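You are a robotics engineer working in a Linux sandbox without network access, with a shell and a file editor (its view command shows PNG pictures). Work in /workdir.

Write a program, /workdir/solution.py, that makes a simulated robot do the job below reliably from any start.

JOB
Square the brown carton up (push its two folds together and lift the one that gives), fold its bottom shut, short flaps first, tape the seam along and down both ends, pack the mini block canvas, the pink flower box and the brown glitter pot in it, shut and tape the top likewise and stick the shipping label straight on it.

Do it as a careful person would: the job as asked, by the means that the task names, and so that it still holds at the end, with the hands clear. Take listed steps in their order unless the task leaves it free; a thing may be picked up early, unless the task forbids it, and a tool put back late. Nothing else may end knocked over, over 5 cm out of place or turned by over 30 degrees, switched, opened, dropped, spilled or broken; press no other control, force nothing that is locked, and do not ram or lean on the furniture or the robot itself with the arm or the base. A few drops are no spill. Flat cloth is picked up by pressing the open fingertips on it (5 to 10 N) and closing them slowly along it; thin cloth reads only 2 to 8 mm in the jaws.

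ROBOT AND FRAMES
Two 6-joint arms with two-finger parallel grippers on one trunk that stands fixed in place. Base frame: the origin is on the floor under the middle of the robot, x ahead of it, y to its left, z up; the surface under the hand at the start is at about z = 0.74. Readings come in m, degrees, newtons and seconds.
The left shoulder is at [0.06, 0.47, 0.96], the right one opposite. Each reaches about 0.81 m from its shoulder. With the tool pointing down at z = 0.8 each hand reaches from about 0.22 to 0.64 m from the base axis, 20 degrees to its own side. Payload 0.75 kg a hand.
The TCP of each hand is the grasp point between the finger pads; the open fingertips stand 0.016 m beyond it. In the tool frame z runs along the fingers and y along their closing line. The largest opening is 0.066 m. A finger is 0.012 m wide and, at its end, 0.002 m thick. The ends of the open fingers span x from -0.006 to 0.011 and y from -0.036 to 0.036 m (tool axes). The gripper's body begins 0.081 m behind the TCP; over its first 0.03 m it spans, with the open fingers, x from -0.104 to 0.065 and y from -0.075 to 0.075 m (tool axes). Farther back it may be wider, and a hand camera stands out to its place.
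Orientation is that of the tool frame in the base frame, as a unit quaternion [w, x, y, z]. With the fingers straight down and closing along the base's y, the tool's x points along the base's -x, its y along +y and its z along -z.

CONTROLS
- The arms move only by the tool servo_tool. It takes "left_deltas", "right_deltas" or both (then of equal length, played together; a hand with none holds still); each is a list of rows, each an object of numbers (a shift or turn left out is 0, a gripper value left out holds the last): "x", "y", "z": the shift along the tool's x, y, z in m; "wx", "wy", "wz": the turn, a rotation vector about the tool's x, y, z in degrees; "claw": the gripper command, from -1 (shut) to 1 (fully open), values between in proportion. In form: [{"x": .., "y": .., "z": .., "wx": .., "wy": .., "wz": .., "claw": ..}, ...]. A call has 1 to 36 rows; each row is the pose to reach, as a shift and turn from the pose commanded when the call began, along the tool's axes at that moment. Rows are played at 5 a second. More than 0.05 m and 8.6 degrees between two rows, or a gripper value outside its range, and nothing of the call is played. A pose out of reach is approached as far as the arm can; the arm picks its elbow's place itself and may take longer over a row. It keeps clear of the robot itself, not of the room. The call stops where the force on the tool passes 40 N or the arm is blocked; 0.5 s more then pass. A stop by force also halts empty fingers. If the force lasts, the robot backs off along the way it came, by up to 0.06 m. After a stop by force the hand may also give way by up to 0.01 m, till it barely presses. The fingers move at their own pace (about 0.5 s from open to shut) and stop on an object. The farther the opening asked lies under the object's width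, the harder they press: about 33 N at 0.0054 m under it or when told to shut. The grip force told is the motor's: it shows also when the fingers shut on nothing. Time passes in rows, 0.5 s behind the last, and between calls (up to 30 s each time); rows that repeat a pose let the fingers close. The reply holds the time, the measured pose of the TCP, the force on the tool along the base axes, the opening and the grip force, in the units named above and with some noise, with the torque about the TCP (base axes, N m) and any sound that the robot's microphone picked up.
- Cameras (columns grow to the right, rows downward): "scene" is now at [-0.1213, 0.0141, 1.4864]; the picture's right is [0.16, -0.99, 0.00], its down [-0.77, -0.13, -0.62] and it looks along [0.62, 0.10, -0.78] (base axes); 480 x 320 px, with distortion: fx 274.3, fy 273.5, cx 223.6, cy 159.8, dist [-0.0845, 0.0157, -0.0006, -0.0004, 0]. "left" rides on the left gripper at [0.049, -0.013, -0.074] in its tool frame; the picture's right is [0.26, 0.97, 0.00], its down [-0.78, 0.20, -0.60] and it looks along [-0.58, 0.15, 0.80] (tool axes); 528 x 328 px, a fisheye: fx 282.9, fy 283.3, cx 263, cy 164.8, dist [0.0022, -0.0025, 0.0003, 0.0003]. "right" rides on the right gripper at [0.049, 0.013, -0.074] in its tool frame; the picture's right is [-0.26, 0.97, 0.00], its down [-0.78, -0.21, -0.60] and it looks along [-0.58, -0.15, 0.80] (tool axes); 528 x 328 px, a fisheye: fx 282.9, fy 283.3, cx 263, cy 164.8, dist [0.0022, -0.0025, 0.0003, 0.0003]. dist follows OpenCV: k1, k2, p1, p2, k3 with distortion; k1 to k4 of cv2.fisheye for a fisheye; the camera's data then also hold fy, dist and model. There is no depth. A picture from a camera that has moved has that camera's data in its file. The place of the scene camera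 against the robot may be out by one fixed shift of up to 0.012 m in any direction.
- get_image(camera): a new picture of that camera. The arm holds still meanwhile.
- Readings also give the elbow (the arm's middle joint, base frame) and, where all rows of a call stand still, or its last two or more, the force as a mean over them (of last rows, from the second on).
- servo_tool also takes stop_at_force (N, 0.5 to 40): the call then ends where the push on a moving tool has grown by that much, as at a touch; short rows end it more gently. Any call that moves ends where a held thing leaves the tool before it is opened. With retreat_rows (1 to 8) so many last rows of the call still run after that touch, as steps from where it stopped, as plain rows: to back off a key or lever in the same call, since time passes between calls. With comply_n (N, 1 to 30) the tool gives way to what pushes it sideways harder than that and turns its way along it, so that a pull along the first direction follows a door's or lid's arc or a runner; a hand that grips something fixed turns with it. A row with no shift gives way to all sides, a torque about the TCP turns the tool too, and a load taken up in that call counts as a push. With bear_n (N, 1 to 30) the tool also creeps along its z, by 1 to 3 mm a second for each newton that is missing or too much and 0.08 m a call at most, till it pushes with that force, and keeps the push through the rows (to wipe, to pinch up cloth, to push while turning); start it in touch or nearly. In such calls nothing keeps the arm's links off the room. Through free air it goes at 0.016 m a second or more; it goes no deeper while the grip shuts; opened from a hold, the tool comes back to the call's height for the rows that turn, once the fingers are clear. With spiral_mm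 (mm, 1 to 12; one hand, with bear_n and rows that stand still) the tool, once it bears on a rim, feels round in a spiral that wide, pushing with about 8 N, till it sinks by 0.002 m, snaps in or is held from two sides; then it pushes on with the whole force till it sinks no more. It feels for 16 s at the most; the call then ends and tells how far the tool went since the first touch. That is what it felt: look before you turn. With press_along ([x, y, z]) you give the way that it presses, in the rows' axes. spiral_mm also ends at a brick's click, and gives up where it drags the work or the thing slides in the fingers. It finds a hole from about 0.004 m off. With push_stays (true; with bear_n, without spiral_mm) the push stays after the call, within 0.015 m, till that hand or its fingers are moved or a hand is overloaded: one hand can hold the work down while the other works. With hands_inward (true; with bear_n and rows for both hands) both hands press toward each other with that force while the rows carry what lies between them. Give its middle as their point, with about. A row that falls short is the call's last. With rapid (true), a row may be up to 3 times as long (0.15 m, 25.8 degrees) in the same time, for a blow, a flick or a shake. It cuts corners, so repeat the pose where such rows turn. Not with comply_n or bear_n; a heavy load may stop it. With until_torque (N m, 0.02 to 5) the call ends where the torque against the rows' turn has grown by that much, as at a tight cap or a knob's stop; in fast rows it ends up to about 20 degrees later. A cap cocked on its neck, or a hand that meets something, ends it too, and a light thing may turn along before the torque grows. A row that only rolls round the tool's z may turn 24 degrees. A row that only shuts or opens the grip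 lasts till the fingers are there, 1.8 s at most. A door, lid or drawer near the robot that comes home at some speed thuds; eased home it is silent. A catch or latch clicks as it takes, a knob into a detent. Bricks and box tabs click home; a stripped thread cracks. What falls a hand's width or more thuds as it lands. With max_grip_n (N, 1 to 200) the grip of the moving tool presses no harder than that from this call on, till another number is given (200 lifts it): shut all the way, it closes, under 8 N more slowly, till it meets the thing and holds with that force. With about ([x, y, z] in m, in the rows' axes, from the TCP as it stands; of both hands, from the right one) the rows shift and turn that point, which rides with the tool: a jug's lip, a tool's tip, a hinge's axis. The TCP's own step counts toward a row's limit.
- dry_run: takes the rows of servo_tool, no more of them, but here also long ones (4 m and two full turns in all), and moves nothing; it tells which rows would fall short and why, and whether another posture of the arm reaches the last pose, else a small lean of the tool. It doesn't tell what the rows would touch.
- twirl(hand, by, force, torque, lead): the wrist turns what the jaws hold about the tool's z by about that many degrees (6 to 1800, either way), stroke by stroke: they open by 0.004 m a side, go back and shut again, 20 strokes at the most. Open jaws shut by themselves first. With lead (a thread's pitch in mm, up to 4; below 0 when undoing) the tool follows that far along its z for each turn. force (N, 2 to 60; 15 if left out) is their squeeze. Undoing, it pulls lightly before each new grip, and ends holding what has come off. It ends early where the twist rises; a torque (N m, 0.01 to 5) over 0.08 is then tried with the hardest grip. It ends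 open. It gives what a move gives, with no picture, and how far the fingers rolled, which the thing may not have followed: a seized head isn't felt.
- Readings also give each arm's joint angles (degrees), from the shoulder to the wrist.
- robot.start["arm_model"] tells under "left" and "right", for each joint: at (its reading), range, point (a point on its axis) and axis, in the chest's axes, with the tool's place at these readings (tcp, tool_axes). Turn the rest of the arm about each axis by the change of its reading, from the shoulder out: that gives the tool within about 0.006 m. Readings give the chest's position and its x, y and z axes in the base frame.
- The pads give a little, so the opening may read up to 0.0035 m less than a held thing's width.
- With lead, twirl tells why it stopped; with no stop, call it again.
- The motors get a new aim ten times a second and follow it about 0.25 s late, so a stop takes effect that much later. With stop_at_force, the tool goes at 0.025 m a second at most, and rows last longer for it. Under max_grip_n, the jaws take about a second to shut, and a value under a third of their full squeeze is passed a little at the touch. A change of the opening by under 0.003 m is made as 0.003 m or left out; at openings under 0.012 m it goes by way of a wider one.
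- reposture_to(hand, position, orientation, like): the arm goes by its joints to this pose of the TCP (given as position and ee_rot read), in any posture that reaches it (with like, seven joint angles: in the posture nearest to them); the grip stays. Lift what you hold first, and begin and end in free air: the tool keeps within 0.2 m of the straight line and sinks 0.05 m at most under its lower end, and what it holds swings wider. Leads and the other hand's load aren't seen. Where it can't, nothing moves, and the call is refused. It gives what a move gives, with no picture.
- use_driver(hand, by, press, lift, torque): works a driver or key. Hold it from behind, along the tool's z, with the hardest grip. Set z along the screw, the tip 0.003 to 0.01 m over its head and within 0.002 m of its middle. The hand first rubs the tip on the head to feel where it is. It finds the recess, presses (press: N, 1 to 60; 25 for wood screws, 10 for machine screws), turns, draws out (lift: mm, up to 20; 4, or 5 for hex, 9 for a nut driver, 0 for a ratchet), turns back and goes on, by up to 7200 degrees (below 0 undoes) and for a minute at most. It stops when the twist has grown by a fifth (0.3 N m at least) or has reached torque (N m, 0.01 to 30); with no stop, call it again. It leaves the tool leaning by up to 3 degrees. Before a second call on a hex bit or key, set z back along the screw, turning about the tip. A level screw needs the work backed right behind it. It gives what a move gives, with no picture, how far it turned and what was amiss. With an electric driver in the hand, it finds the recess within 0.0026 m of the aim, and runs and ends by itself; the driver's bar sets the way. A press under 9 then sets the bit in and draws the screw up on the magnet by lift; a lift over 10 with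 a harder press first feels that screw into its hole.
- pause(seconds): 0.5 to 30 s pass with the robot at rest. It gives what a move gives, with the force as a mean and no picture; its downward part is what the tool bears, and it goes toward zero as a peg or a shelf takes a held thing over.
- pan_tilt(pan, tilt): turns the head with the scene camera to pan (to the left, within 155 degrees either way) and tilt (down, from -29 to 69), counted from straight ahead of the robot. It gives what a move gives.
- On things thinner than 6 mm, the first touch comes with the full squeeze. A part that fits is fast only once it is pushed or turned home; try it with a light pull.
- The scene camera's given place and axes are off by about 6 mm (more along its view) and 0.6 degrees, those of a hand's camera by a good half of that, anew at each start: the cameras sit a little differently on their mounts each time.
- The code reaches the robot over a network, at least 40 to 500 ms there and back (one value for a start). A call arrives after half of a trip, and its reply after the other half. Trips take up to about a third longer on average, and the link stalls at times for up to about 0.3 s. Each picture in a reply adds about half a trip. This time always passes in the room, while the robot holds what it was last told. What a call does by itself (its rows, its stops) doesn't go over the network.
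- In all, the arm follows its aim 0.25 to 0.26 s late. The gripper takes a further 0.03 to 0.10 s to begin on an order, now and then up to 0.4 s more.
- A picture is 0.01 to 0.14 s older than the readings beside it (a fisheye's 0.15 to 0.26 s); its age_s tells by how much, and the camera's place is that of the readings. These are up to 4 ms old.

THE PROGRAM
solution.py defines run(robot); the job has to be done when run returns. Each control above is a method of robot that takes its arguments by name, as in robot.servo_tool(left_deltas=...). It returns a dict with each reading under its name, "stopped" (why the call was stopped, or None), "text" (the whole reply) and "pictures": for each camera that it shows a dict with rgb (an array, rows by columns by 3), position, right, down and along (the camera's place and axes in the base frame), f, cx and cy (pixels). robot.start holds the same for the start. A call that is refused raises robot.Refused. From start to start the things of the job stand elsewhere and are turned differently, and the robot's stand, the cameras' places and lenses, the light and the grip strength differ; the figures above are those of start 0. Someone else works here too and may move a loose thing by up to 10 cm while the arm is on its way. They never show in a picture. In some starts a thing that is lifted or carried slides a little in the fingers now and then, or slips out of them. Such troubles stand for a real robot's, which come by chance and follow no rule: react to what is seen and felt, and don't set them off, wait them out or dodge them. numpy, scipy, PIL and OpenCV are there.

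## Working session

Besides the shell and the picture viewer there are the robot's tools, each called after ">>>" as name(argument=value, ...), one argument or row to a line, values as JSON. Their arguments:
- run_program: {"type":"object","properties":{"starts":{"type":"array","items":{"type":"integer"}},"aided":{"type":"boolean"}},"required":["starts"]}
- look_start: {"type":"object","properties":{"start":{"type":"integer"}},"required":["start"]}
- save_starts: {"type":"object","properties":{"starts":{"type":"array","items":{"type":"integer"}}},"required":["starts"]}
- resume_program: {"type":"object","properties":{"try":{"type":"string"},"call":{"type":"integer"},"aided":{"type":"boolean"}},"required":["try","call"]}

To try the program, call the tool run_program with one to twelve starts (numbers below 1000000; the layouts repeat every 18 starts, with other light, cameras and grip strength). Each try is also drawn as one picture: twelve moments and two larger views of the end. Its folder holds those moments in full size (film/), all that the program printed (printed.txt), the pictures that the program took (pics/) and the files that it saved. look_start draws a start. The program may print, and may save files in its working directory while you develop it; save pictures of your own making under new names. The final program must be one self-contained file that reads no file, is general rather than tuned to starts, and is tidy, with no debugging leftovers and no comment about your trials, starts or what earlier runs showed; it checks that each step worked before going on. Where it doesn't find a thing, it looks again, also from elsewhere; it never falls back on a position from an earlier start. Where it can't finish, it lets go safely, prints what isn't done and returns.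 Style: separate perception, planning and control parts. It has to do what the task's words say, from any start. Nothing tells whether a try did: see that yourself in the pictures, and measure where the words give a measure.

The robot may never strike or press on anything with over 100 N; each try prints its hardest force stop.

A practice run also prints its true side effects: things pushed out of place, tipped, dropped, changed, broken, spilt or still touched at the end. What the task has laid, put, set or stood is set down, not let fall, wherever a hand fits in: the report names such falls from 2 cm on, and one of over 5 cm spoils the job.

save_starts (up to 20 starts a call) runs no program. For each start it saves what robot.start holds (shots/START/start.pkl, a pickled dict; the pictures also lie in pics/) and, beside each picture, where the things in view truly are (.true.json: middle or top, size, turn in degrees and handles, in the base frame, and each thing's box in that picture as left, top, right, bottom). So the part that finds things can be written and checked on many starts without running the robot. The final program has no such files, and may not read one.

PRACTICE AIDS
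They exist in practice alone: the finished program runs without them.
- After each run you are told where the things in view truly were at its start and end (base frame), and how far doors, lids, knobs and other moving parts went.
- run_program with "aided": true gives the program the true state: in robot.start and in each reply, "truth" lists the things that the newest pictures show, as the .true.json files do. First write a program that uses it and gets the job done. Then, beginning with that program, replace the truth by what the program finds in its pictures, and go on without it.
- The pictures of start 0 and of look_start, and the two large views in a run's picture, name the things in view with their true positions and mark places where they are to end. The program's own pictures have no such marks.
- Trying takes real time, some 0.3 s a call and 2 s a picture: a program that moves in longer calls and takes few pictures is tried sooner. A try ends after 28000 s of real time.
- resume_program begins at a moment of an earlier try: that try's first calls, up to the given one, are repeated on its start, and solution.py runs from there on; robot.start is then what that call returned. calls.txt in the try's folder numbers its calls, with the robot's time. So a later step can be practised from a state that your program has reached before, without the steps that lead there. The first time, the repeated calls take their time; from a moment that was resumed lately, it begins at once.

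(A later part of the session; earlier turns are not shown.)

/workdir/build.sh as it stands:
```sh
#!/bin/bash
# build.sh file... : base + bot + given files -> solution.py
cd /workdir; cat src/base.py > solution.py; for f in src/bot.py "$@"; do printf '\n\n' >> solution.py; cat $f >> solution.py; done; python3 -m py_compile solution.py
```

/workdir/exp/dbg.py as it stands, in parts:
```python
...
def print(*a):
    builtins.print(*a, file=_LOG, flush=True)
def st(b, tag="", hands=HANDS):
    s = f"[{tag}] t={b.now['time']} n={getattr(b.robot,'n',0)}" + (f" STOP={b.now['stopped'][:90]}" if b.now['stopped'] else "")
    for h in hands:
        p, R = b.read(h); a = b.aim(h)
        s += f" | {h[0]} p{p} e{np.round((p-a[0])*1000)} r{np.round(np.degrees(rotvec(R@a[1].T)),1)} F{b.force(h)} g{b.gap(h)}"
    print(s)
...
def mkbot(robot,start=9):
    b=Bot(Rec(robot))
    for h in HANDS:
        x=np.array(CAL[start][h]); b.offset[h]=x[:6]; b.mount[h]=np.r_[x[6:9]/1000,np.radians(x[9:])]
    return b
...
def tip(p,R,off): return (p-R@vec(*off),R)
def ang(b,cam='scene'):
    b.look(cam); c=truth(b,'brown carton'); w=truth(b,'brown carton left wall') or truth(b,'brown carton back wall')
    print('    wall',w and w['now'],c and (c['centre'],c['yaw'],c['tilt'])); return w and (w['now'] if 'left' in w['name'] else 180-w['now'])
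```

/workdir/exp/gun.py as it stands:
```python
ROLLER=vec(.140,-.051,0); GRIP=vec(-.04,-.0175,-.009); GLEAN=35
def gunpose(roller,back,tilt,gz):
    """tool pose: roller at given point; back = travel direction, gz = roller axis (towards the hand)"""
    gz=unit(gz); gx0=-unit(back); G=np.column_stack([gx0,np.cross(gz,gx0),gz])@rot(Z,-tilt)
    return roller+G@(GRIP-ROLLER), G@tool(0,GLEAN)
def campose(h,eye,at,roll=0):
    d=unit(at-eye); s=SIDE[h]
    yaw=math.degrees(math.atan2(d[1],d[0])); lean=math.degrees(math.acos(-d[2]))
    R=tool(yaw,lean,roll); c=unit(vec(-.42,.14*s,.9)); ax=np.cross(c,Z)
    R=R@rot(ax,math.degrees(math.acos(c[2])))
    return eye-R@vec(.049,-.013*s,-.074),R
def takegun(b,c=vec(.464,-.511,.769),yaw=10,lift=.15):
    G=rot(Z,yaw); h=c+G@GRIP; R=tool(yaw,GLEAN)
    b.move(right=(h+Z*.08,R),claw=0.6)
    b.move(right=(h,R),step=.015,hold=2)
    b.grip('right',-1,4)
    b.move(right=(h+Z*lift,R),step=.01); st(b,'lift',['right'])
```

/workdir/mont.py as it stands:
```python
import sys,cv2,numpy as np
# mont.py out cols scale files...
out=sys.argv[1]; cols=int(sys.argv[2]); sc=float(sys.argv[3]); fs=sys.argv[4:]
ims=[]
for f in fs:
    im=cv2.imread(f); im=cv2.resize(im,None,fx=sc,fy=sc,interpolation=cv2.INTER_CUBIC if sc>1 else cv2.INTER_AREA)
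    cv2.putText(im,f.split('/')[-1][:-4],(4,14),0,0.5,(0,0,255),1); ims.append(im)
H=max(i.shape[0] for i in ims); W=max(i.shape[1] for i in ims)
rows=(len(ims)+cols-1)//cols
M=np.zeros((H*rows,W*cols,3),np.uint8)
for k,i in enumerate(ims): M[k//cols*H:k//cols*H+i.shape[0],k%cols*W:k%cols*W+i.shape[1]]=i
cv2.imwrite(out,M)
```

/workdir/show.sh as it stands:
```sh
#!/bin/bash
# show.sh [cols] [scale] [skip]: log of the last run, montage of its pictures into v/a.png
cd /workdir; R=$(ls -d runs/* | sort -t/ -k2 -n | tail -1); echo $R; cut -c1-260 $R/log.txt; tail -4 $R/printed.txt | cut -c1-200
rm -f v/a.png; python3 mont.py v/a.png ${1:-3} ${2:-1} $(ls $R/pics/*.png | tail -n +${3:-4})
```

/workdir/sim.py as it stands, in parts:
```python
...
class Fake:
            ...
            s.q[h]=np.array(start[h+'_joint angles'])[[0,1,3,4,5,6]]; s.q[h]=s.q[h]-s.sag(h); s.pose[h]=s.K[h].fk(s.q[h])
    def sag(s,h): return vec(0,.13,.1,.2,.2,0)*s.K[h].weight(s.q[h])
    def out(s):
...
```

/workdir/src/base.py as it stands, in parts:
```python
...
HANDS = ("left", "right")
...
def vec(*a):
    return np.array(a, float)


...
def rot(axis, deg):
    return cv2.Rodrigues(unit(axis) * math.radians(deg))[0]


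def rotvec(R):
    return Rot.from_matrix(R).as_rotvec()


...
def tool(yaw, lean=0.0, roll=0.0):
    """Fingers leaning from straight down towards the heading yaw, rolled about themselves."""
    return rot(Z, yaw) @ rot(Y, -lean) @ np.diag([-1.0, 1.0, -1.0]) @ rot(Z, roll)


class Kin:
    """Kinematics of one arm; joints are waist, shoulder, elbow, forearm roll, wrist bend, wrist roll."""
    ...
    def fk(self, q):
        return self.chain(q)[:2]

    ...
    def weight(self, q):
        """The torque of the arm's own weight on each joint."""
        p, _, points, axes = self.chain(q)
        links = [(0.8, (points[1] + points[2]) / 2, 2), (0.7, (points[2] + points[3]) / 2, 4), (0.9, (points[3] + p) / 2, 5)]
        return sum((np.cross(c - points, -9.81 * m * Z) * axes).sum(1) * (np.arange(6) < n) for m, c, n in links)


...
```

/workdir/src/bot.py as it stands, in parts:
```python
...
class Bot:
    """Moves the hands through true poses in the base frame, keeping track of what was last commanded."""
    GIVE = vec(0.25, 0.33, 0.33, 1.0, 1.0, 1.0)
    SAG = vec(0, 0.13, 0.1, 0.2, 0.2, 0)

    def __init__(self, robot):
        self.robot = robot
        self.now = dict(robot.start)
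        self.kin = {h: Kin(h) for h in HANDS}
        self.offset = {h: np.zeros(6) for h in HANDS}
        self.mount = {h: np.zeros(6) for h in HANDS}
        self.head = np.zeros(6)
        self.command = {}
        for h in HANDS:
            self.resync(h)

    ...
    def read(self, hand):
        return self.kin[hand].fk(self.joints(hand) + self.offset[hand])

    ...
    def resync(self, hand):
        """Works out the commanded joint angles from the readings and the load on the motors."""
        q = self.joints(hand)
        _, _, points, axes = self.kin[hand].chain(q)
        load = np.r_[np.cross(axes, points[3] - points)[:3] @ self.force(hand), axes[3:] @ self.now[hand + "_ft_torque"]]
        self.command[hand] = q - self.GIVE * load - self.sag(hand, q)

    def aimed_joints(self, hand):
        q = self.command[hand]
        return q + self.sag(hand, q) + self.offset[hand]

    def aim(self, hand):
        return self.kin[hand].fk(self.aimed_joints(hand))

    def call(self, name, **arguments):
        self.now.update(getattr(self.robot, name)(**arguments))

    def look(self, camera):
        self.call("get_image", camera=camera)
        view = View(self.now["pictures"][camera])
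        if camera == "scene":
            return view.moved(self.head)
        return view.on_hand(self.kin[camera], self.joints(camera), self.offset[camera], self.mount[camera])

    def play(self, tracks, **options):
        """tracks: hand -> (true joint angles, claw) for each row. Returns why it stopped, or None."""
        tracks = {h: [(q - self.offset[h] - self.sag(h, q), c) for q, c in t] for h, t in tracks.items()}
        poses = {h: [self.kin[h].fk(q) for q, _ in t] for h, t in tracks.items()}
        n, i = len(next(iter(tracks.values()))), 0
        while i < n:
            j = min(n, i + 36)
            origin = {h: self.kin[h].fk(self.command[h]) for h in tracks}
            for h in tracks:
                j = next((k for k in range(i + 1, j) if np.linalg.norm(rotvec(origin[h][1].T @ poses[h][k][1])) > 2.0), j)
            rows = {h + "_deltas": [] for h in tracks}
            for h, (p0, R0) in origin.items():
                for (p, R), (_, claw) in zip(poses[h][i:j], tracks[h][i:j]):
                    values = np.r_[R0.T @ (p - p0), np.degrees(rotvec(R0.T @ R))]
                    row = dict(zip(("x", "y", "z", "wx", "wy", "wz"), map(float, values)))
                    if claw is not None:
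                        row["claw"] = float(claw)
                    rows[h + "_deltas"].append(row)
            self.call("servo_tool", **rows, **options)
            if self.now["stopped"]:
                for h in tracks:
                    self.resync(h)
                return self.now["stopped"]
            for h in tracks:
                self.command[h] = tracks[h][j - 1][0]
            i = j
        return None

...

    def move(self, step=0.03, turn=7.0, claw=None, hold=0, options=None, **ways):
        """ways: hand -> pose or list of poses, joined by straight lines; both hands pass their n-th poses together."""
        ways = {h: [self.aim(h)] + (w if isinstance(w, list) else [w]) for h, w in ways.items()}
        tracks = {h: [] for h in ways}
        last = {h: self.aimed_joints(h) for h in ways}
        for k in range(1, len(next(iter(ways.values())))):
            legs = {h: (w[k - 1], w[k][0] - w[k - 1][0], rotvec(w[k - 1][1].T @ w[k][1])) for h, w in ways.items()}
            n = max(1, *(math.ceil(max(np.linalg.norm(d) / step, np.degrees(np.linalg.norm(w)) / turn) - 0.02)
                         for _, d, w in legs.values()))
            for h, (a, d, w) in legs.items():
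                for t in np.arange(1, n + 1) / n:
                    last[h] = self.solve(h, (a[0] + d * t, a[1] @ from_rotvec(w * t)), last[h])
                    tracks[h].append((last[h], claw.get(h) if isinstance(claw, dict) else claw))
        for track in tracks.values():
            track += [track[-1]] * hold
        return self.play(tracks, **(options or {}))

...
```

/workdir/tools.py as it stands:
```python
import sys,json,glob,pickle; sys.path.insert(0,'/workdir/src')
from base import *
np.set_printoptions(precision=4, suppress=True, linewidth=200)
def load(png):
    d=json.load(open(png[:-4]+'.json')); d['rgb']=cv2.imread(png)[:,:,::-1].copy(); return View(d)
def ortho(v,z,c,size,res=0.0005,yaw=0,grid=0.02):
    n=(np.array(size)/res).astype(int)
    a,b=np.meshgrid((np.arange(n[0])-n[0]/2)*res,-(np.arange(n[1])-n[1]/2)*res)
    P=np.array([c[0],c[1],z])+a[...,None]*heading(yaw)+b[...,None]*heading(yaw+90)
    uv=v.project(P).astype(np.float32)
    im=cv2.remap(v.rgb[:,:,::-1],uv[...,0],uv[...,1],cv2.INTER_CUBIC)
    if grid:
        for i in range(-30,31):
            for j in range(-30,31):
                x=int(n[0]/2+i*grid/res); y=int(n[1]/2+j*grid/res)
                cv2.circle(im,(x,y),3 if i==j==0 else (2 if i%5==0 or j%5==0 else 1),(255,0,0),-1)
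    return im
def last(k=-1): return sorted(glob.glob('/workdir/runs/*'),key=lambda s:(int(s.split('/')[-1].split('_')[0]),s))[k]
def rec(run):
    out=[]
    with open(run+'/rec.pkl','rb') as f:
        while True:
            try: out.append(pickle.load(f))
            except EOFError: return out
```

>>> run_program(
  starts=[9,4],
  aided=true,
)

```text
start 9: the program ran to its end; ended at 123 s after 80 calls; force stops 0; side effects: none; picture: runs/017_start9/film.png
truly, at the start (base frame, m): brown carton middle [0.435, -0.09, 0.742], turned -90.0 degrees; mini block canvas middle [0.35, 0.1, 0.757], turned -87.0 degrees; brown carton inside top [0.385, -0.09, 0.823], turned -90.0 degrees; pink flower box middle [0.408, 0.21, 0.757], turned -159.0 degrees; brown glitter pot middle [0.517, 0.065, 0.76], turned 143.0 degrees; shipping label middle [0.545, 0.175, 0.815], turned -90.0 degrees; label feeder middle [0.571, 0.175, 0.777], turned -90.0 degrees; brown carton left bottom flap middle [0.343, -0.06, 0.748], turned to 0.0 degrees (shut 90.0, open 0.0); brown carton back bottom flap middle [0.339, -0.25, 0.751], turned to 0.0 degrees (shut 90.0, open 0.0); brown carton front bottom flap middle [0.339, -0.09, 0.742], turned to 0.0 degrees (shut 90.0, open 0.0); brown carton left wall middle [0.435, -0.06, 0.748], turned to 2.0 degrees (shut 90.0, open 0.0); brown carton back wall middle [0.435, -0.25, 0.751], turned to 178.0 degrees (shut 90.0, open 0.0); brown carton left top flap middle [0.527, -0.06, 0.748], turned to 0.0 degrees (shut 90.0, open 0.0); brown carton front top flap middle [0.531, -0.09, 0.742], turned to 0.0 degrees (shut 90.0, open 0.0); brown carton back top flap middle [0.531, -0.25, 0.751], turned to 0.0 degrees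 (shut 90.0, open 0.0)
truly, at the end (base frame, m): brown carton middle [0.435, -0.09, 0.742], turned -90.0 degrees; mini block canvas middle [0.35, 0.1, 0.757], turned -87.0 degrees; brown carton inside top [0.385, -0.09, 0.823], turned -90.0 degrees; pink flower box middle [0.408, 0.21, 0.757], turned -159.0 degrees; brown glitter pot middle [0.517, 0.065, 0.76], turned 143.0 degrees; shipping label middle [0.545, 0.175, 0.815], turned -90.0 degrees; label feeder middle [0.571, 0.175, 0.777], turned -90.0 degrees; brown carton back wall middle [0.435, -0.25, 0.751], turned to 178.0 degrees (shut 90.0, open 0.0); brown carton back top flap middle [0.531, -0.25, 0.751], turned to 0.0 degrees (shut 90.0, open 0.0); brown carton back bottom flap middle [0.339, -0.25, 0.751], turned to 0.0 degrees (shut 90.0, open 0.0); brown carton front top flap middle [0.531, -0.09, 0.742], turned to 0.0 degrees (shut 90.0, open 0.0); brown carton left wall middle [0.435, -0.06, 0.748], turned to 2.0 degrees (shut 90.0, open 0.0); brown carton left top flap middle [0.527, -0.06, 0.748], turned to 0.0 degrees (shut 90.0, open 0.0); carton leaflet middle [0.759, -0.17, 0.873], turned -90.0 degrees; brown carton front bottom flap middle [0.339, -0.09, 0.742], turned to 0.0 degrees (shut 90.0, open 0.0); brown carton left bottom flap middle [0.343, -0.06, 0.748], turned to 0.0 degrees (shut 90.0, open 0.0)
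truly, parts that move: brown carton left bottom flap turns from 90 (shut) to 0 (open) degrees: 0 at the start, 0 to 0 on the way, 0 at the end; brown carton back bottom flap turns from 90 (shut) to 0 (open) degrees: 0 at the start, 0 to 0 on the way, 0 at the end; brown carton front bottom flap turns from 90 (shut) to 0 (open) degrees: 0 at the start, 0 to 0 on the way, 0 at the end; brown carton left wall turns from 90 (shut) to 0 (open) degrees: 2 at the start, 2 to 2 on the way, 2 at the end; brown carton back wall turns from 90 (shut) to 0 (open) degrees: 178 at the start, 178 to 178 on the way, 178 at the end; brown carton left top flap turns from 90 (shut) to 0 (open) degrees: 0 at the start, 0 to 0 on the way, 0 at the end; brown carton front top flap turns from 90 (shut) to 0 (open) degrees: 0 at the start, 0 to 0 on the way, 0 at the end; brown carton back top flap turns from 90 (shut) to 0 (open) degrees: 0 at the start, 0 to 0 on the way, 0 at the end

start 4: the program ran to its end; ended at 132 s after 80 calls; force stops 0; side effects: none; picture: runs/017_start4/film.png
truly, at the start (base frame, m): brown carton middle [0.485, -0.19, 0.742], turned -90.0 degrees; mini block canvas middle [0.368, -0.006, 0.757], turned -172.0 degrees; brown carton inside top [0.435, -0.19, 0.823], turned -90.0 degrees; pink flower box middle [0.5, 0.171, 0.757], turned -3.0 degrees; brown glitter pot middle [0.449, -0.041, 0.76], turned 13.0 degrees; shipping label middle [0.595, 0.075, 0.815], turned -90.0 degrees; brown carton back bottom flap middle [0.389, -0.35, 0.751], turned to 0.0 degrees (shut 90.0, open 0.0); brown carton back wall middle [0.485, -0.35, 0.751], turned to 178.0 degrees (shut 90.0, open 0.0); brown carton front bottom flap middle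 [0.389, -0.19, 0.742], turned to 0.0 degrees (shut 90.0, open 0.0); brown carton left bottom flap middle [0.393, -0.16, 0.748], turned to 0.0 degrees (shut 90.0, open 0.0); brown carton left wall middle [0.485, -0.16, 0.748], turned to 2.0 degrees (shut 90.0, open 0.0); brown carton back top flap middle [0.581, -0.35, 0.751], turned to 0.0 degrees (shut 90.0, open 0.0); brown carton front top flap middle [0.581, -0.19, 0.742], turned to 0.0 degrees (shut 90.0, open 0.0); brown carton left top flap middle [0.577, -0.16, 0.748], turned to 0.0 degrees (shut 90.0, open 0.0); label feeder middle [0.621, 0.075, 0.777], turned -90.0 degrees; red tape gun middle [0.514, -0.611, 0.769], turned 10.0 degrees
truly, at the end (base frame, m): brown carton middle [0.485, -0.19, 0.742], turned -90.0 degrees; mini block canvas middle [0.368, -0.006, 0.757], turned -172.0 degrees; brown carton inside top [0.435, -0.19, 0.823], turned -90.0 degrees; pink flower box middle [0.5, 0.171, 0.757], turned -3.0 degrees; brown glitter pot middle [0.449, -0.041, 0.76], turned 13.0 degrees; shipping label middle [0.595, 0.075, 0.815], turned -90.0 degrees; brown carton left wall middle [0.485, -0.16, 0.748], turned to 2.0 degrees (shut 90.0, open 0.0); brown carton left bottom flap middle [0.393, -0.16, 0.748], turned to 0.0 degrees (shut 90.0, open 0.0); brown carton left top flap middle [0.577, -0.16, 0.748], turned to 0.0 degrees (shut 90.0, open 0.0); brown carton front bottom flap middle [0.389, -0.19, 0.742], turned to 0.0 degrees (shut 90.0, open 0.0); brown carton front top flap middle [0.581, -0.19, 0.742], turned to 0.0 degrees (shut 90.0, open 0.0); brown carton back wall middle [0.485, -0.35, 0.751], turned to 178.0 degrees (shut 90.0, open 0.0); brown carton back bottom flap middle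 [0.389, -0.35, 0.751], turned to 0.0 degrees (shut 90.0, open 0.0); label feeder middle [0.621, 0.075, 0.777], turned -90.0 degrees; brown carton back top flap middle [0.581, -0.35, 0.751], turned to 0.0 degrees (shut 90.0, open 0.0); carton leaflet middle [0.809, -0.27, 0.873], turned -90.0 degrees
truly, parts that move: brown carton back bottom flap turns from 90 (shut) to 0 (open) degrees: 0 at the start, 0 to 0 on the way, 0 at the end; brown carton back wall turns from 90 (shut) to 0 (open) degrees: 178 at the start, 178 to 178 on the way, 178 at the end; brown carton front bottom flap turns from 90 (shut) to 0 (open) degrees: 0 at the start, 0 to 0 on the way, 0 at the end; brown carton left bottom flap turns from 90 (shut) to 0 (open) degrees: 0 at the start, 0 to 0 on the way, 0 at the end; brown carton left wall turns from 90 (shut) to 0 (open) degrees: 2 at the start, 2 to 2 on the way, 2 at the end; brown carton back top flap turns from 90 (shut) to 0 (open) degrees: 0 at the start, 0 to 0 on the way, 0 at the end; brown carton front top flap turns from 90 (shut) to 0 (open) degrees: 0 at the start, 0 to 0 on the way, 0 at the end; brown carton left top flap turns from 90 (shut) to 0 (open) degrees: 0 at the start, 0 to 0 on the way, 0 at the end
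```

```bash
cd /workdir && cat > an5.py <<'EOF'
from tools import *
for f in sorted(glob.glob('runs/017*/fr.pkl')):
    D=pickle.load(open(f,'rb')); print(f)
    for h in HANDS:
        K=Kin(h); d=[r for r in D if r['h']==h]
        e=np.array([r['q']-r['cmd'] for r in d]); dq=np.array([r['q']-r['q0'] for r in d]); W=np.array([K.weight(r['q']) for r in d]); hold=np.array([r['hold'] for r in d])
        for j in range(6):
            m=np.abs(dq[:,j])>.15; s=np.sign(dq[m,j])
            A=np.column_stack([np.ones(m.sum()),W[m,j],-s,-s*np.abs(W[m,j]),-s*np.minimum(np.abs(dq[m,j]),3),-s*(hold[m]>0)])
            x=np.linalg.lstsq(A,e[m,j],rcond=1e-6)[0]; r=e[m,j]-A@x
            print(h[0],j,m.sum(),'b,w,db,db*w,db*dq,hold',x.round(3),'res',r.std().round(3),'W',W[:,j].min().round(1),W[:,j].max().round(1),'stuck max e',np.abs(e[~m,j]-x[0]-x[1]*W[~m,j]).max().round(2) if (~m).any() else '')
EOF
python3 an5.py
```

```text
runs/017_start4/fr.pkl
l 0 61 b,w,db,db*w,db*dq,hold [-0.113 -0.     0.181  0.    -0.043  0.016] res 0.185 W 0.0 0.0 stuck max e 0.35
l 1 35 b,w,db,db*w,db*dq,hold [-0.183  0.176  0.254  0.088 -0.022 -0.04 ] res 0.155 W 2.3 7.7 stuck max e 1.46
l 2 46 b,w,db,db*w,db*dq,hold [-0.461  0.244  0.131  0.059  0.024  0.029] res 0.203 W 3.2 4.1 stuck max e 0.74
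l 3 60 b,w,db,db*w,db*dq,hold [0.03  0.772 0.071 0.02  0.029 0.055] res 0.186 W -0.6 0.0 stuck max e 0.56
l 4 61 b,w,db,db*w,db*dq,hold [ 0.065  0.258  0.157  0.079  0.031 -0.072] res 0.273 W -0.5 0.4 stuck max e 0.54
l 5 65 b,w,db,db*w,db*dq,hold [ 0.044  0.     0.161  0.    -0.001  0.027] res 0.361 W 0.0 0.0 stuck max e 0.42
r 0 59 b,w,db,db*w,db*dq,hold [ 0.008  0.     0.08   0.     0.093 -0.019] res 0.277 W 0.0 0.0 stuck max e 0.39
r 1 28 b,w,db,db*w,db*dq,hold [ 0.604  0.04   0.724 -0.012 -0.179 -0.039] res 0.326 W 2.4 7.6 stuck max e 1.11
r 2 48 b,w,db,db*w,db*dq,hold [-0.236  0.174 -0.253  0.108  0.19   0.004] res 0.246 W 3.2 4.1 stuck max e 0.83
r 3 63 b,w,db,db*w,db*dq,hold [-0.042  0.532  0.114 -0.126  0.05  -0.076] res 0.205 W -0.6 0.1 stuck max e 0.36
r 4 59 b,w,db,db*w,db*dq,hold [-0.063  0.226  0.299 -0.295  0.026 -0.063] res 0.223 W -0.5 0.3 stuck max e 0.5
r 5 65 b,w,db,db*w,db*dq,hold [ 0.059  0.     0.057  0.    -0.058  0.148] res 0.301 W 0.0 0.0 stuck max e 0.35
runs/017_start9/fr.pkl
l 0 55 b,w,db,db*w,db*dq,hold [ 0.046 -0.     0.238  0.    -0.039  0.035] res 0.199 W 0.0 0.0 stuck max e 0.59
l 1 34 b,w,db,db*w,db*dq,hold [-0.035  0.162 -0.079  0.116  0.036 -0.015] res 0.239 W 2.3 7.6 stuck max e 0.91
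l 2 50 b,w,db,db*w,db*dq,hold [-0.166  0.157  0.79  -0.099 -0.02  -0.083] res 0.23 W 3.2 4.1 stuck max e 0.65
l 3 61 b,w,db,db*w,db*dq,hold [-0.053  0.623  0.092 -0.03   0.064  0.024] res 0.198 W -0.6 0.0 stuck max e 0.61
l 4 62 b,w,db,db*w,db*dq,hold [ 0.024  0.144  0.191 -0.225 -0.006  0.08 ] res 0.227 W -0.5 0.3 stuck max e 0.42
l 5 66 b,w,db,db*w,db*dq,hold [ 0.106 -0.     0.127  0.    -0.012  0.006] res 0.364 W 0.0 0.0 stuck max e 0.73
r 0 61 b,w,db,db*w,db*dq,hold [0.13  0.    0.113 0.    0.01  0.026] res 0.182 W 0.0 0.0 stuck max e 0.36
r 1 32 b,w,db,db*w,db*dq,hold [-0.021  0.159  0.141  0.085  0.015 -0.037] res 0.136 W 2.4 7.6 stuck max e 0.89
r 2 52 b,w,db,db*w,db*dq,hold [-0.18   0.172  0.425 -0.066  0.05   0.088] res 0.202 W 3.2 4.1 stuck max e 0.73
r 3 65 b,w,db,db*w,db*dq,hold [-0.1    0.605  0.216 -0.14  -0.033 -0.093] res 0.208 W -0.6 0.1 stuck max e 0.25
r 4 66 b,w,db,db*w,db*dq,hold [-0.026  0.578  0.146  0.157 -0.01  -0.003] res 0.257 W -0.5 0.3 stuck max e 0.61
r 5 65 b,w,db,db*w,db*dq,hold [ 0.253  0.     0.135  0.    -0.016  0.001] res 0.289 W 0.0 0.0 stuck max e 0.2
```

```bash
cd /workdir && python3 - <<'EOF'
from tools import *
D=pickle.load(open('runs/017_start9/fr.pkl','rb'))
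d=[r for r in D if r['h']=='left']
np.set_printoptions(precision=2,linewidth=200,formatter={'float':lambda v:f'{v:5.2f}'})
prev=None
for r in d[14:42]:
    print(r['n'],r['hold'],'dc',r['cmd']-prev if prev is not None else '','dq',r['q']-r['q0'],'e',r['q']-r['cmd']); prev=r['cmd']
EOF
```

```text
2 0 dc  dq [-1.10  1.89  0.78 -0.31 -0.26 -0.92] e [ 0.19  0.16  0.42  0.09 -0.46  0.33]
4 0 dc [ 2.30 -2.29 -2.33  3.28 -3.77 -0.46] dq [ 1.65 -0.61 -1.31  2.82 -3.44 -0.23] e [-0.45  1.84  1.44 -0.37 -0.13  0.56]
2 0 dc [-1.33  0.79  0.23 -2.60  2.52  1.11] dq [-0.71 -0.04 -0.51 -2.19  2.80  0.80] e [ 0.17  1.01  0.70  0.03  0.14  0.26]
4 0 dc [ 1.05 -0.05  1.21 -0.48  1.24 -0.68] dq [ 0.65 -0.06  0.59 -0.65  0.95 -0.10] e [-0.22  1.00  0.07 -0.13 -0.14  0.83]
2 0 dc [-2.72 -1.79  0.51  1.06 -2.91  3.46] dq [-2.36 -0.94  0.57  1.03 -2.45  2.30] e [ 0.14  1.86  0.12 -0.17  0.32 -0.32]
4 0 dc [ 1.45  0.94 -1.08 -0.37  1.98 -1.98] dq [ 1.14 -0.02 -0.16  0.13  1.34 -1.84] e [-0.17  0.90  1.04  0.32 -0.32 -0.18]
2 0 dc [ 0.08  0.21 -0.11  0.10 -0.31 -1.11] dq [ 0.15  0.02 -0.33 -0.14  0.15 -0.56] e [-0.10  0.71  0.82  0.08  0.13  0.36]
4 2 dc [ 0.13  0.92 -0.99 -0.85 -2.50 -2.13] dq [ 0.21  0.62 -1.21 -1.15 -1.97 -2.25] e [-0.02  0.41  0.60 -0.21  0.67  0.25]
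2 2 dc [ 1.67 -2.59 -0.27  3.47  4.41  1.54] dq [ 0.70 -0.54 -0.42  3.04  3.75  2.75] e [-0.99  2.47  0.45 -0.65  0.02  1.46]
4 2 dc [-0.47  2.08  0.91 -3.95 -1.62 -0.25] dq [-0.03 -0.10  0.50 -2.99 -1.51 -0.75] e [-0.54  0.29  0.03  0.31  0.12  0.96]
2 2 dc [-0.54  0.15  0.10 -0.27 -1.20  2.62] dq [-0.08  0.24  0.30 -0.54 -1.35  1.48] e [-0.08  0.38  0.24  0.03 -0.02 -0.17]
4 2 dc [-1.29 -0.19  0.95  1.43  0.85 -0.94] dq [-1.10 -0.03  1.26  1.33  0.69 -0.88] e [ 0.11  0.54  0.55 -0.06 -0.19 -0.11]
2 2 dc [ 1.07 -0.49 -0.36  0.72  0.69 -0.32] dq [ 0.82  0.07 -0.12  0.68  0.60 -0.11] e [-0.14  1.10  0.78 -0.10 -0.28  0.10]
4 2 dc [-0.29 -0.21  0.27 -1.44 -0.93 -0.81] dq [-0.04 -0.08  0.09 -0.94 -0.33 -0.92] e [ 0.11  1.24  0.61  0.41  0.33 -0.02]
2 0 dc [-16.35 -23.65 46.62 94.60 -1.36 -120.52] dq [ 0.86 -1.83  1.68  2.08 -1.84  0.16] e [ 0.02  1.10 -0.04 -0.59 -0.12  0.06]
4 0 dc [-2.24  2.71 -2.22  0.49  2.03 -1.94] dq [-2.02  1.78 -1.24  0.78  1.89 -2.04] e [ 0.24  0.17  0.93 -0.30 -0.26 -0.04]
2 0 dc [ 1.90 -2.08  1.62 -1.54  1.18  1.67] dq [ 1.52 -0.82  0.70 -0.98  1.16  0.98] e [-0.14  1.43  0.01  0.25 -0.28 -0.73]
4 0 dc [-1.32  0.62 -0.60 -1.16 -2.41  0.90] dq [-0.91 -0.08  0.07 -1.48 -2.25  1.40] e [ 0.27  0.73  0.68 -0.06 -0.12 -0.23]
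2 0 dc [-0.65  0.21 -0.57  0.90 -0.37 -3.79] dq [-0.86 -0.01 -0.59  0.32 -0.00 -3.07] e [ 0.06  0.52  0.66 -0.64  0.25  0.49]
4 0 dc [ 1.62  0.06  0.23 -1.02  2.22  3.14] dq [ 1.29 -0.01  0.04 -0.55  1.79  2.62] e [-0.28  0.44  0.47 -0.17 -0.18 -0.03]
2 0 dc [-0.46 -0.12  0.79 -0.19 -0.53 -1.48] dq [-0.04  0.04  0.32 -0.12  0.02 -1.43] e [ 0.14  0.61  0.00 -0.10  0.38  0.02]
4 2 dc [ 0.87 -0.09 -0.89  1.78 -1.33  0.82] dq [ 0.48  0.04 -0.14  1.21 -1.63  0.77] e [-0.25  0.75  0.75 -0.66  0.08 -0.03]
2 2 dc [-0.88  1.51  0.97 -0.87  3.38 -1.90] dq [-0.66  0.99  0.51 -0.00  3.16 -2.32] e [-0.03  0.23  0.29  0.20 -0.13 -0.45]
4 2 dc [ 0.57 -1.14 -0.77  0.88 -1.16  0.98] dq [ 0.32  0.06 -0.47 -0.26 -0.60  1.56] e [-0.28  1.43  0.59 -0.94  0.42  0.13]
2 2 dc [-0.34  0.77 -0.88 -2.27 -0.41  0.52] dq [ 0.03 -0.04 -0.84 -1.50 -0.68  0.34] e [ 0.08  0.62  0.63 -0.17  0.15 -0.04]
4 2 dc [ 0.77  0.06  2.34 -0.36  0.10  2.13] dq [ 0.32  0.09  1.60 -0.52  0.15  2.22] e [-0.37  0.65 -0.11 -0.33  0.20  0.05]
2 2 dc [-0.44 -1.03 -1.56  0.61 -1.10 -1.37] dq [ 0.06 -0.71 -0.52  0.42 -1.46 -1.01] e [ 0.13  0.97  0.93 -0.52 -0.16  0.41]
4 2 dc [-0.77  0.16  0.58  1.46  0.94 -1.03] dq [-0.62 -0.04 -0.03  1.38  0.57 -1.20] e [ 0.28  0.78  0.32 -0.60 -0.52  0.24]
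```

```bash
cd /workdir && python3 - <<'EOF'
from tools import *
R_=rec('runs/017_start9')
for h in HANDS:
    K=Kin(h); E=[];Q=[]
    for n,k,o in R_:
        if h+'_joint angles' not in o: continue
        q=np.array(o[h+'_joint angles'])[[0,1,3,4,5,6]]; p,R=K.fk(q)
        w,x,y,z=o[h+'_ee_rot']; Rr=Rot.from_quat([x,y,z,w]).as_matrix()
        E.append(np.r_[(np.array(o[h+'_position'])-p)*1000,np.degrees(rotvec(R.T@Rr))]); Q.append(q)
    E=np.array(E); print(h,E.mean(0),E.std(0))
    D=[r for r in pickle.load(open('runs/017_start9/fr.pkl','rb')) if r['h']==h]
    # match
    Q=np.array(Q); idx=[1+i//14*16+1+i%14 for i in range(len(D))]
    e=np.array([Q[i]-r['cmd'] for i,r in zip(idx,D)]); dq=np.array([Q[i]-Q[i-1] for i in idx]); W=np.array([K.weight(r['q']) for r in D])
    for j in range(6):
        m=np.abs(dq[:,j])>.15; s=np.sign(dq[m,j])
        A=np.column_stack([np.ones(m.sum()),W[m,j],-s,-s*np.abs(W[m,j])])
        x=np.linalg.lstsq(A,e[m,j],rcond=1e-6)[0]; r=e[m,j]-A@x
        print(h[0],j,m.sum(),'b,w,db,db*w',x.round(3),'res',r.std().round(3))
print(R_[5][2]['text'])
import json
print(json.load(open('runs/016_start9/pics/'+sorted(__import__('os').listdir('runs/016_start9/pics'))[-2])))
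EOF
```

```text
left [ 0.0737 -0.0078  0.1028 -0.0057 -0.0539 -0.0495] [0.233  0.2647 0.2858 0.0571 0.0607 0.0634]
l 0 54 b,w,db,db*w [0.043 0.    0.2   0.   ] res 0.195
l 1 34 b,w,db,db*w [-0.029  0.156 -0.009  0.113] res 0.168
l 2 51 b,w,db,db*w [ 0.183  0.059  0.824 -0.124] res 0.212
l 3 61 b,w,db,db*w [-0.064  0.692  0.187  0.046] res 0.163
l 4 59 b,w,db,db*w [ 0.055  0.265  0.218 -0.104] res 0.202
l 5 64 b,w,db,db*w [0.086 0.    0.131 0.   ] res 0.328
right [ 0.0237  0.0012  0.0952  0.0022 -0.0493  0.0437] [0.2222 0.2262 0.2833 0.0505 0.0573 0.0663]
r 0 62 b,w,db,db*w [0.132 0.    0.138 0.   ] res 0.184
r 1 31 b,w,db,db*w [0.046 0.152 0.15  0.087] res 0.138
r 2 51 b,w,db,db*w [-0.21   0.173  0.306 -0.004] res 0.215
r 3 65 b,w,db,db*w [-0.112  0.659  0.117 -0.187] res 0.228
r 4 67 b,w,db,db*w [-0.009  0.727  0.131  0.112] res 0.24
r 5 65 b,w,db,db*w [0.229 0.    0.06  0.   ] res 0.275
time: 6.8
left_position: [0.356, 0.205, 0.9777]
left_ee_rot: [0.002, -0.012, 1.0, 0.012]
left_ft_force: [7.6, -7.8, -0.6]
left_ft_torque: [-0.34, -0.13, 0.06]
left_finger_gap: 0.066
left_finger_force: 0.2
left_joint angles: [42.4, 9.4, 0.0, 93.9, -1.2, 77.5, 44.1]
left_elbow: [0.14, 0.3971, 1.246]
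right_position: [0.3457, -0.2011, 0.979]
right_ee_rot: [-0.004, 0.009, 1.0, -0.001]
right_ft_force: [5.3, 3.4, 2.2]
right_ft_torque: [-0.07, 0.23, -0.04]
right_finger_gap: 0.066
right_finger_force: 0.1
right_joint angles: [43.1, 8.3, 0.0, 95.1, 0.3, 77.1, 44.1]
right_elbow: [0.1349, -0.4, 1.2478]
left joints allow a turn about the tool's z of: [220.0, -130.0]
right joints allow a turn about the tool's z of: [130.0, -210.0]
chest position: [-0.0, -0.0002, 0.9601]
chest axes: [[1.0, 0.0, 0.0], [0.0, 1.0, 0.0], [0.0, 0.0, 1.0]]
head pan, tilt: [10.9, 48.8]
{'position': [0.3709, -0.3104, 0.8811], 'right': [0.3191, 0.8886, 0.3295], 'down': [0.7771, -0.4443, 0.4458], 'along': [0.5426, 0.1137, -0.8323], 'f': 282.9, 'cx': 263.0, 'cy': 164.8, 'fy': 283.3, 'dist': [0.0022, -0.0025, 0.0003, 0.0003], 'model': 'fisheye', 'age_s': 0.213}
```

```bash
cd /workdir
python3 - <<'EOF'
s=open('/workdir/src/bot.py').read()
s=s.replace('''    SAG = vec(0, 0.13, 0.1, 0.2, 0.2, 0)
''','''    SAG = vec(0, 0.156, 0.12, 0.6, 0.45, 0)
    FRICTION = vec(0.17, 0.08, 0.33, 0.15, 0.17, 0.12)
    LOADED_FRICTION = vec(0, 0.1, 0, 0, 0, 0)
''')
s=s.replace('''        self.command = {}
''','''        self.command, self.goal, self.slide = {}, {}, {}
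''')
s=s.replace('''        self.command[hand] = q - self.GIVE * load - self.sag(hand, q)

    def aimed_joints(self, hand):
        q = self.command[hand]
        return q + self.sag(hand, q) + self.offset[hand]
''','''        self.command[hand] = q - self.GIVE * load - self.sag(hand, q)
        self.goal[hand], self.slide[hand] = q, np.zeros(6)

    def aimed_joints(self, hand):
        return self.goal[hand] + self.offset[hand]

    def commands(self, hand, track):
        """For each row: the joint command that makes up for sag and friction, its goal and the way the joints slide."""
        last, slide, out = self.goal[hand], self.slide[hand], []
        for q, _ in track:
            q = q - self.offset[hand]
            weight = self.kin[hand].weight(q)
            slide, last = np.clip(slide + (q - last) / 0.2, -1, 1), q
            out.append((q - self.SAG * weight + slide * (self.FRICTION + self.LOADED_FRICTION * abs(weight)), q, slide))
        return out
''')
s=s.replace('''        tracks = {h: [(q - self.offset[h] - self.sag(h, q), c) for q, c in t] for h, t in tracks.items()}
        poses = {h: [self.kin[h].fk(q) for q, _ in t] for h, t in tracks.items()}
''','''        commands = {h: self.commands(h, t) for h, t in tracks.items()}
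        poses = {h: [self.kin[h].fk(c[0]) for c in commands[h]] for h in tracks}
''')
s=s.replace('''                self.command[h] = tracks[h][j - 1][0]
''','''                self.command[h], self.goal[h], self.slide[h] = commands[h][j - 1]
''')
s=s.replace("def move(self, step=0.03, turn=7.0,","def move(self, step=0.027, turn=6.0,")
open('/workdir/src/bot.py','w').write(s)
s=open('/workdir/sim.py').read()
s=s.replace("vec(0,.13,.1,.2,.2,0)","vec(0,.156,.12,.6,.45,0)")
open('/workdir/sim.py','w').write(s)
EOF
cat > exp/e8.py <<'EOF'
def run(robot):
    b=mkbot(robot); robot=b.robot
    x=.42
    OL,OR=(0,.033,.016),(0,-.033,.016)
    L=lambda y,z,lean=20: tip(vec(x,y,z),rot(X,-lean)@tool(0),OL)
    RR=lambda y,z,lean=20: tip(vec(x,y,z),rot(X,lean)@tool(0),OR)
    def tips():
        t=[b.read(h)[0]+b.read(h)[1]@vec(*o) for h,o in zip(HANDS,(OL,OR))]; print('   tips',*[np.round(a*1000,1) for a in t]); return t
    b.move(left=L(.035,.80),right=RR(-.375,.80)); st(b,'up')
    b.move(left=L(.027,.739),right=RR(-.367,.737),step=.015,hold=2); st(b,'down'); t0=tips()
    z=[t0[0][2]-.002,t0[1][2]+.0082]
    b.move(left=L(.027,z[0]),right=RR(-.367,z[1]),step=.004,hold=1); t=tips()
    for d in [.004,.012,.024,.036]:
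        b.move(left=L(.02-d*.4,z[0]),right=RR(-.36+d,z[1]),step=.004,hold=2); st(b,f'd{d}'); tips(); a=ang(b)
        if a and a>4: break
    for zz in [.765,.785]:
        b.move(right=RR(-.36+d,zz),step=.005,hold=2); st(b,f'z{zz}'); tips(); a=ang(b)
    b.look('left'); b.look('right')
EOF
./build.sh exp/dbg.py exp/gun.py exp/e8.py; python3 sim.py 9
```

```text
ok 17 s
```

>>> resume_program(
  try="013_start9",
  call=1,
  aided=true,
)

```text
start 9: the program ran to its end; ended at 24 s after 17 calls; force stops 0; side effects: order carton is still touched; order carton right is still touched; picture: runs/018_start9/film.png
truly, at the start (base frame, m): brown carton middle [0.435, -0.09, 0.742], turned -90.0 degrees; mini block canvas middle [0.35, 0.1, 0.757], turned -87.0 degrees; brown carton inside top [0.385, -0.09, 0.823], turned -90.0 degrees; pink flower box middle [0.408, 0.21, 0.757], turned -159.0 degrees; brown glitter pot middle [0.517, 0.065, 0.76], turned 143.0 degrees; shipping label middle [0.545, 0.175, 0.815], turned -90.0 degrees; label feeder middle [0.571, 0.175, 0.777], turned -90.0 degrees; brown carton left bottom flap middle [0.343, -0.06, 0.748], turned to 0.0 degrees (shut 90.0, open 0.0); brown carton back bottom flap middle [0.339, -0.25, 0.751], turned to 0.0 degrees (shut 90.0, open 0.0); brown carton front bottom flap middle [0.339, -0.09, 0.742], turned to 0.0 degrees (shut 90.0, open 0.0); brown carton left wall middle [0.435, -0.06, 0.748], turned to 2.0 degrees (shut 90.0, open 0.0); brown carton back wall middle [0.435, -0.25, 0.751], turned to 178.0 degrees (shut 90.0, open 0.0); brown carton left top flap middle [0.527, -0.06, 0.748], turned to 0.0 degrees (shut 90.0, open 0.0); brown carton front top flap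 middle [0.531, -0.09, 0.742], turned to 0.0 degrees (shut 90.0, open 0.0); brown carton back top flap middle [0.531, -0.25, 0.751], turned to 0.0 degrees (shut 90.0, open 0.0)
truly, at the end (base frame, m): brown carton middle [0.442, -0.089, 0.753], turned -89.0 degrees; mini block canvas middle [0.35, 0.1, 0.757], turned -87.0 degrees; brown carton inside top [0.393, -0.081, 0.834], turned -89.0 degrees; pink flower box middle [0.408, 0.21, 0.757], turned -159.0 degrees; brown glitter pot middle [0.517, 0.065, 0.76], turned 143.0 degrees; shipping label middle [0.545, 0.175, 0.815], turned -90.0 degrees; brown carton left wall middle [0.442, -0.058, 0.756], turned to 2.0 degrees (shut 90.0, open 0.0); brown carton back wall middle [0.444, -0.247, 0.778], turned to 178.0 degrees (shut 90.0, open 0.0); brown carton left bottom flap middle [0.349, -0.059, 0.756], turned to 0.0 degrees (shut 90.0, open 0.0); brown carton left top flap middle [0.534, -0.057, 0.756], turned to 0.0 degrees (shut 90.0, open 0.0); brown carton front bottom flap middle [0.346, -0.09, 0.753], turned to 0.0 degrees (shut 90.0, open 0.0); brown carton back bottom flap middle [0.348, -0.248, 0.778], turned to 0.0 degrees (shut 90.0, open 0.0); brown carton back top flap middle [0.54, -0.246, 0.778], turned to 0.0 degrees (shut 90.0, open 0.0); red tape gun middle [0.464, -0.511, 0.769], turned 10.0 degrees; label feeder middle [0.571, 0.175, 0.777], turned -90.0 degrees; carton leaflet middle [0.759, -0.17, 0.873], turned -90.0 degrees
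truly, parts that move: brown carton left bottom flap turns from 90 (shut) to 0 (open) degrees: 0 at the start, 0 to 0 on the way, 0 at the end; brown carton back bottom flap turns from 90 (shut) to 0 (open) degrees: 0 at the start, 0 to 0 on the way, 0 at the end; brown carton front bottom flap turns from 90 (shut) to 0 (open) degrees: 0 at the start, 0 to 0 on the way, 0 at the end; brown carton left wall turns from 90 (shut) to 0 (open) degrees: 2 at the start, 2 to 2 on the way, 2 at the end; brown carton back wall turns from 90 (shut) to 0 (open) degrees: 178 at the start, 178 to 178 on the way, 178 at the end; brown carton left top flap turns from 90 (shut) to 0 (open) degrees: 0 at the start, 0 to 0 on the way, 0 at the end; brown carton front top flap turns from 90 (shut) to 0 (open) degrees: 0 at the start, 0 to 0 on the way, 0 at the end; brown carton back top flap turns from 90 (shut) to 0 (open) degrees: 0 at the start, 0 to 0 on the way, 0 at the end
```

```bash
cd /workdir && ./show.sh 2 1.5 6
```

```text
runs/018_start9
[up] t=7.3 n=1 | l p[0.421 0.01  0.822] e[ 1.  1. -4.] r[ 0.4  0.5 -0.2] F[-11.6  11.8   0.7] g0.066 | r p[ 0.42  -0.349  0.824] e[ 0.  0. -2.] r[0.1 0.1 0.3] F[ 0.7 -0.2  3.6] g0.066
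[down] t=9.4 n=2 | l p[0.422 0.002 0.769] e[2. 0. 4.] r[0.1 0.7 0.4] F[-12.1  15.9  15.3] g0.066 | r p[ 0.419 -0.343  0.767] e[-1. -1.  3.] r[ 0.3  0.4 -0.4] F[-7.4 -4.5 19.4] g0.0657
   tips [421.   27.3 742.9] [ 418.8 -368.2  740.1]
   tips [421.4  25.1 743.1] [ 417.  -366.4  745.4]
[d0.004] t=12.6 n=4 | l p[ 0.424 -0.003  0.769] e[4. 4. 2.] r[0.  0.4 0.8] F[-12.2  16.3   9.4] g0.066 | r p[ 0.419 -0.332  0.773] e[-1. -1. -1.] r[0.3 0.1 0.5] F[-3.7 -2.   0.4] g0.066
   tips [423.1  22.2 743. ] [ 419.3 -357.3  746.8]
    wall 2.0 ([0.435, -0.088, 0.742], -90.0, 0)
[d0.012] t=14.4 n=6 | l p[ 0.425 -0.004  0.769] e[5. 6. 2.] r[0.4 0.6 1. ] F[-15.2  20.1  11.8] g0.066 | r p[ 0.422 -0.332  0.772] e[  2. -10.  -2.] r[ 0.1 -0.1 -1.2] F[-8.2 -7.3  6.4] g0.066
   tips [424.6  21.6 742.9] [ 421.2 -357.9  745.9]
    wall 2.0 ([0.436, -0.088, 0.742], -90.0, 0)
[d0.024] t=16.4 n=8 | l p[ 0.429 -0.005  0.769] e[ 9. 10.  1.] r[0.8 0.8 1.4] F[-13.3  20.2  14.8] g0.066 | r p[ 0.426 -0.333  0.77 ] e[  6. -22.  -5.] r[-0.5 -0.2 -2.1] F[ -9.1 -13.1   5.8] g0.066
   tips [427.9  20.6 742.7] [ 424.9 -358.3  744. ]
    wall 2.0 ([0.44, -0.089, 0.742], -90.0, 0)
[d0.036] t=18.3 n=10 | l p[ 0.431 -0.006  0.769] e[11. 14.  1.] r[1.2 1.2 1.7] F[-13.8  23.3  17.9] g0.066 | r p[ 0.431 -0.333  0.77 ] e[ 11. -34.  -5.] r[-0.8 -0.4 -2.8] F[ -7.2 -18.1   4.8] g0.0661
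   tips [429.6  20.4 742.8] [ 430.  -358.7  743.8]
    wall 2.0 ([0.442, -0.089, 0.742], -89.0, 0)
[z0.765] t=20.5 n=12 | l p[ 0.431 -0.006  0.769] e[11. 14.  1.] r[1.2 1.2 1.7] F[-14.6  23.   17.4] g0.066 | r p[ 0.431 -0.332  0.786] e[ 11. -34.  -6.] r[-1.2 -0.2 -2.9] F[ -0.1 -16.5  -7.2] g0.0661
   tips [429.6  20.4 742.8] [ 429.7 -358.2  760. ]
    wall 2.0 ([0.442, -0.089, 0.747], -89.0, 3)
[z0.785] t=22.6 n=14 | l p[ 0.431 -0.006  0.768] e[11. 14.  1.] r[1.2 1.2 1.7] F[-13.5  22.7  17.4] g0.066 | r p[ 0.43  -0.33   0.807] e[ 10. -32.  -4.] r[-1.  -0.3 -2.3] F[ -0.5 -14.9  -5.7] g0.066
   tips [429.7  20.4 742.7] [ 429.3 -356.   781.4]
    wall 2.0 ([0.442, -0.089, 0.753], -89.0, 6)
```

```bash
cd /workdir && cat > exp/e10.py <<'EOF'
def run(robot):
    b=mkbot(robot); robot=b.robot
    out=[]
    c=vec(.40,-.16,.93)
    for yaw,claw,d,dz in [(0,1,.16,0),(0,1,.26,.07),(90,1,.15,0),(90,1,.26,.07),(90,-1,.26,.07)]:
        b.move(right=(c,tool(yaw)),left=campose('left',c+vec(0,d+.03,dz),c+vec(0,0,dz),180),claw={'right':claw,'left':1},hold=3)
        v=b.look('left'); out.append((v.__dict__,b.read('right')))
    pickle.dump(out,open('f.pkl','wb'))
EOF
./build.sh exp/dbg.py exp/gun.py exp/e10.py; python3 sim.py 9
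```

```text
ok 17 s
```

>>> resume_program(
  try="013_start9",
  call=1,
)

```text
start 9: the program crashed; ended at 4 s after 0 calls; force stops 0; side effects: none; picture: runs/019_start9/film.png
truly, at the start (base frame, m): brown carton middle [0.435, -0.09, 0.742], turned -90.0 degrees; mini block canvas middle [0.35, 0.1, 0.757], turned -87.0 degrees; brown carton inside top [0.385, -0.09, 0.823], turned -90.0 degrees; pink flower box middle [0.408, 0.21, 0.757], turned -159.0 degrees; brown glitter pot middle [0.517, 0.065, 0.76], turned 143.0 degrees; shipping label middle [0.545, 0.175, 0.815], turned -90.0 degrees; label feeder middle [0.571, 0.175, 0.777], turned -90.0 degrees; brown carton left bottom flap middle [0.343, -0.06, 0.748], turned to 0.0 degrees (shut 90.0, open 0.0); brown carton back bottom flap middle [0.339, -0.25, 0.751], turned to 0.0 degrees (shut 90.0, open 0.0); brown carton front bottom flap middle [0.339, -0.09, 0.742], turned to 0.0 degrees (shut 90.0, open 0.0); brown carton left wall middle [0.435, -0.06, 0.748], turned to 2.0 degrees (shut 90.0, open 0.0); brown carton back wall middle [0.435, -0.25, 0.751], turned to 178.0 degrees (shut 90.0, open 0.0); brown carton left top flap middle [0.527, -0.06, 0.748], turned to 0.0 degrees (shut 90.0, open 0.0); brown carton front top flap middle [0.531, -0.09, 0.742], turned to 0.0 degrees (shut 90.0, open 0.0); brown carton back top flap middle [0.531, -0.25, 0.751], turned to 0.0 degrees (shut 90.0, open 0.0)
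truly, at the end (base frame, m): brown carton middle [0.435, -0.09, 0.742], turned -90.0 degrees; mini block canvas middle [0.35, 0.1, 0.757], turned -87.0 degrees; brown carton inside top [0.385, -0.09, 0.823], turned -90.0 degrees; pink flower box middle [0.408, 0.21, 0.757], turned -159.0 degrees; brown glitter pot middle [0.517, 0.065, 0.76], turned 143.0 degrees; shipping label middle [0.545, 0.175, 0.815], turned -90.0 degrees; brown carton back wall middle [0.435, -0.25, 0.751], turned to 178.0 degrees (shut 90.0, open 0.0); brown carton left wall middle [0.435, -0.06, 0.748], turned to 2.0 degrees (shut 90.0, open 0.0); brown carton right bottom flap middle [0.343, -0.28, 0.745], turned to -0.0 degrees (shut 90.0, open 0.0); brown carton back bottom flap middle [0.339, -0.25, 0.751], turned to 0.0 degrees (shut 90.0, open 0.0); brown carton back top flap middle [0.531, -0.25, 0.751], turned to 0.0 degrees (shut 90.0, open 0.0); brown carton left bottom flap middle [0.343, -0.06, 0.748], turned to 0.0 degrees (shut 90.0, open 0.0); brown carton left top flap middle [0.527, -0.06, 0.748], turned to 0.0 degrees (shut 90.0, open 0.0); red tape gun middle [0.464, -0.511, 0.769], turned 10.0 degrees; brown carton front bottom flap middle [0.339, -0.09, 0.742], turned to 0.0 degrees (shut 90.0, open 0.0); brown carton front top flap middle [0.531, -0.09, 0.742], turned to 0.0 degrees (shut 90.0, open 0.0)
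truly, parts that move: brown carton left bottom flap turns from 90 (shut) to 0 (open) degrees: 0 at the start, 0 to 0 on the way, 0 at the end; brown carton back bottom flap turns from 90 (shut) to 0 (open) degrees: 0 at the start, 0 to 0 on the way, 0 at the end; brown carton front bottom flap turns from 90 (shut) to 0 (open) degrees: 0 at the start, 0 to 0 on the way, 0 at the end; brown carton left wall turns from 90 (shut) to 0 (open) degrees: 2 at the start, 2 to 2 on the way, 2 at the end; brown carton back wall turns from 90 (shut) to 0 (open) degrees: 178 at the start, 178 to 178 on the way, 178 at the end; brown carton left top flap turns from 90 (shut) to 0 (open) degrees: 0 at the start, 0 to 0 on the way, 0 at the end; brown carton front top flap turns from 90 (shut) to 0 (open) degrees: 0 at the start, 0 to 0 on the way, 0 at the end; brown carton back top flap turns from 90 (shut) to 0 (open) degrees: 0 at the start, 0 to 0 on the way, 0 at the end
Traceback (most recent call last):
  File "solution.py", line 393, in run
    b.move(right=(c,tool(yaw)),left=campose('left',c+vec(0,d+.03,dz),c+vec(0,0,dz),180),claw={'right':claw,'left':1},hold=3)
    ~~~~~~^^^^^^^^^^^^^^^^^^^^^^^^^^^^^^^^^^^^^^^^^^^^^^^^^^^^^^^^^^^^^^^^^^^^^^^^^^^^^^^^^^^^^^^^^^^^^^^^^^^^^^^^^^^^^^^^^^
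  File "solution.py", line 300, in move
    last[h] = self.solve(h, (a[0] + d * t, a[1] @ from_rotvec(w * t)), last[h])
              ~~~~~~~~~~^^^^^^^^^^^^^^^^^^^^^^^^^^^^^^^^^^^^^^^^^^^^^^^^^^^^^^^
  File "solution.py", line 286, in solve
    raise Unreachable(f"the {hand} hand does not reach {np.round(pose[0], 3)} (joints {np.round(q)})")
<run_path>.Unreachable: the left hand does not reach [ 0.408 -0.032  0.9  ] (joints [  57.   46.  103. -174.   68.   41.])
```

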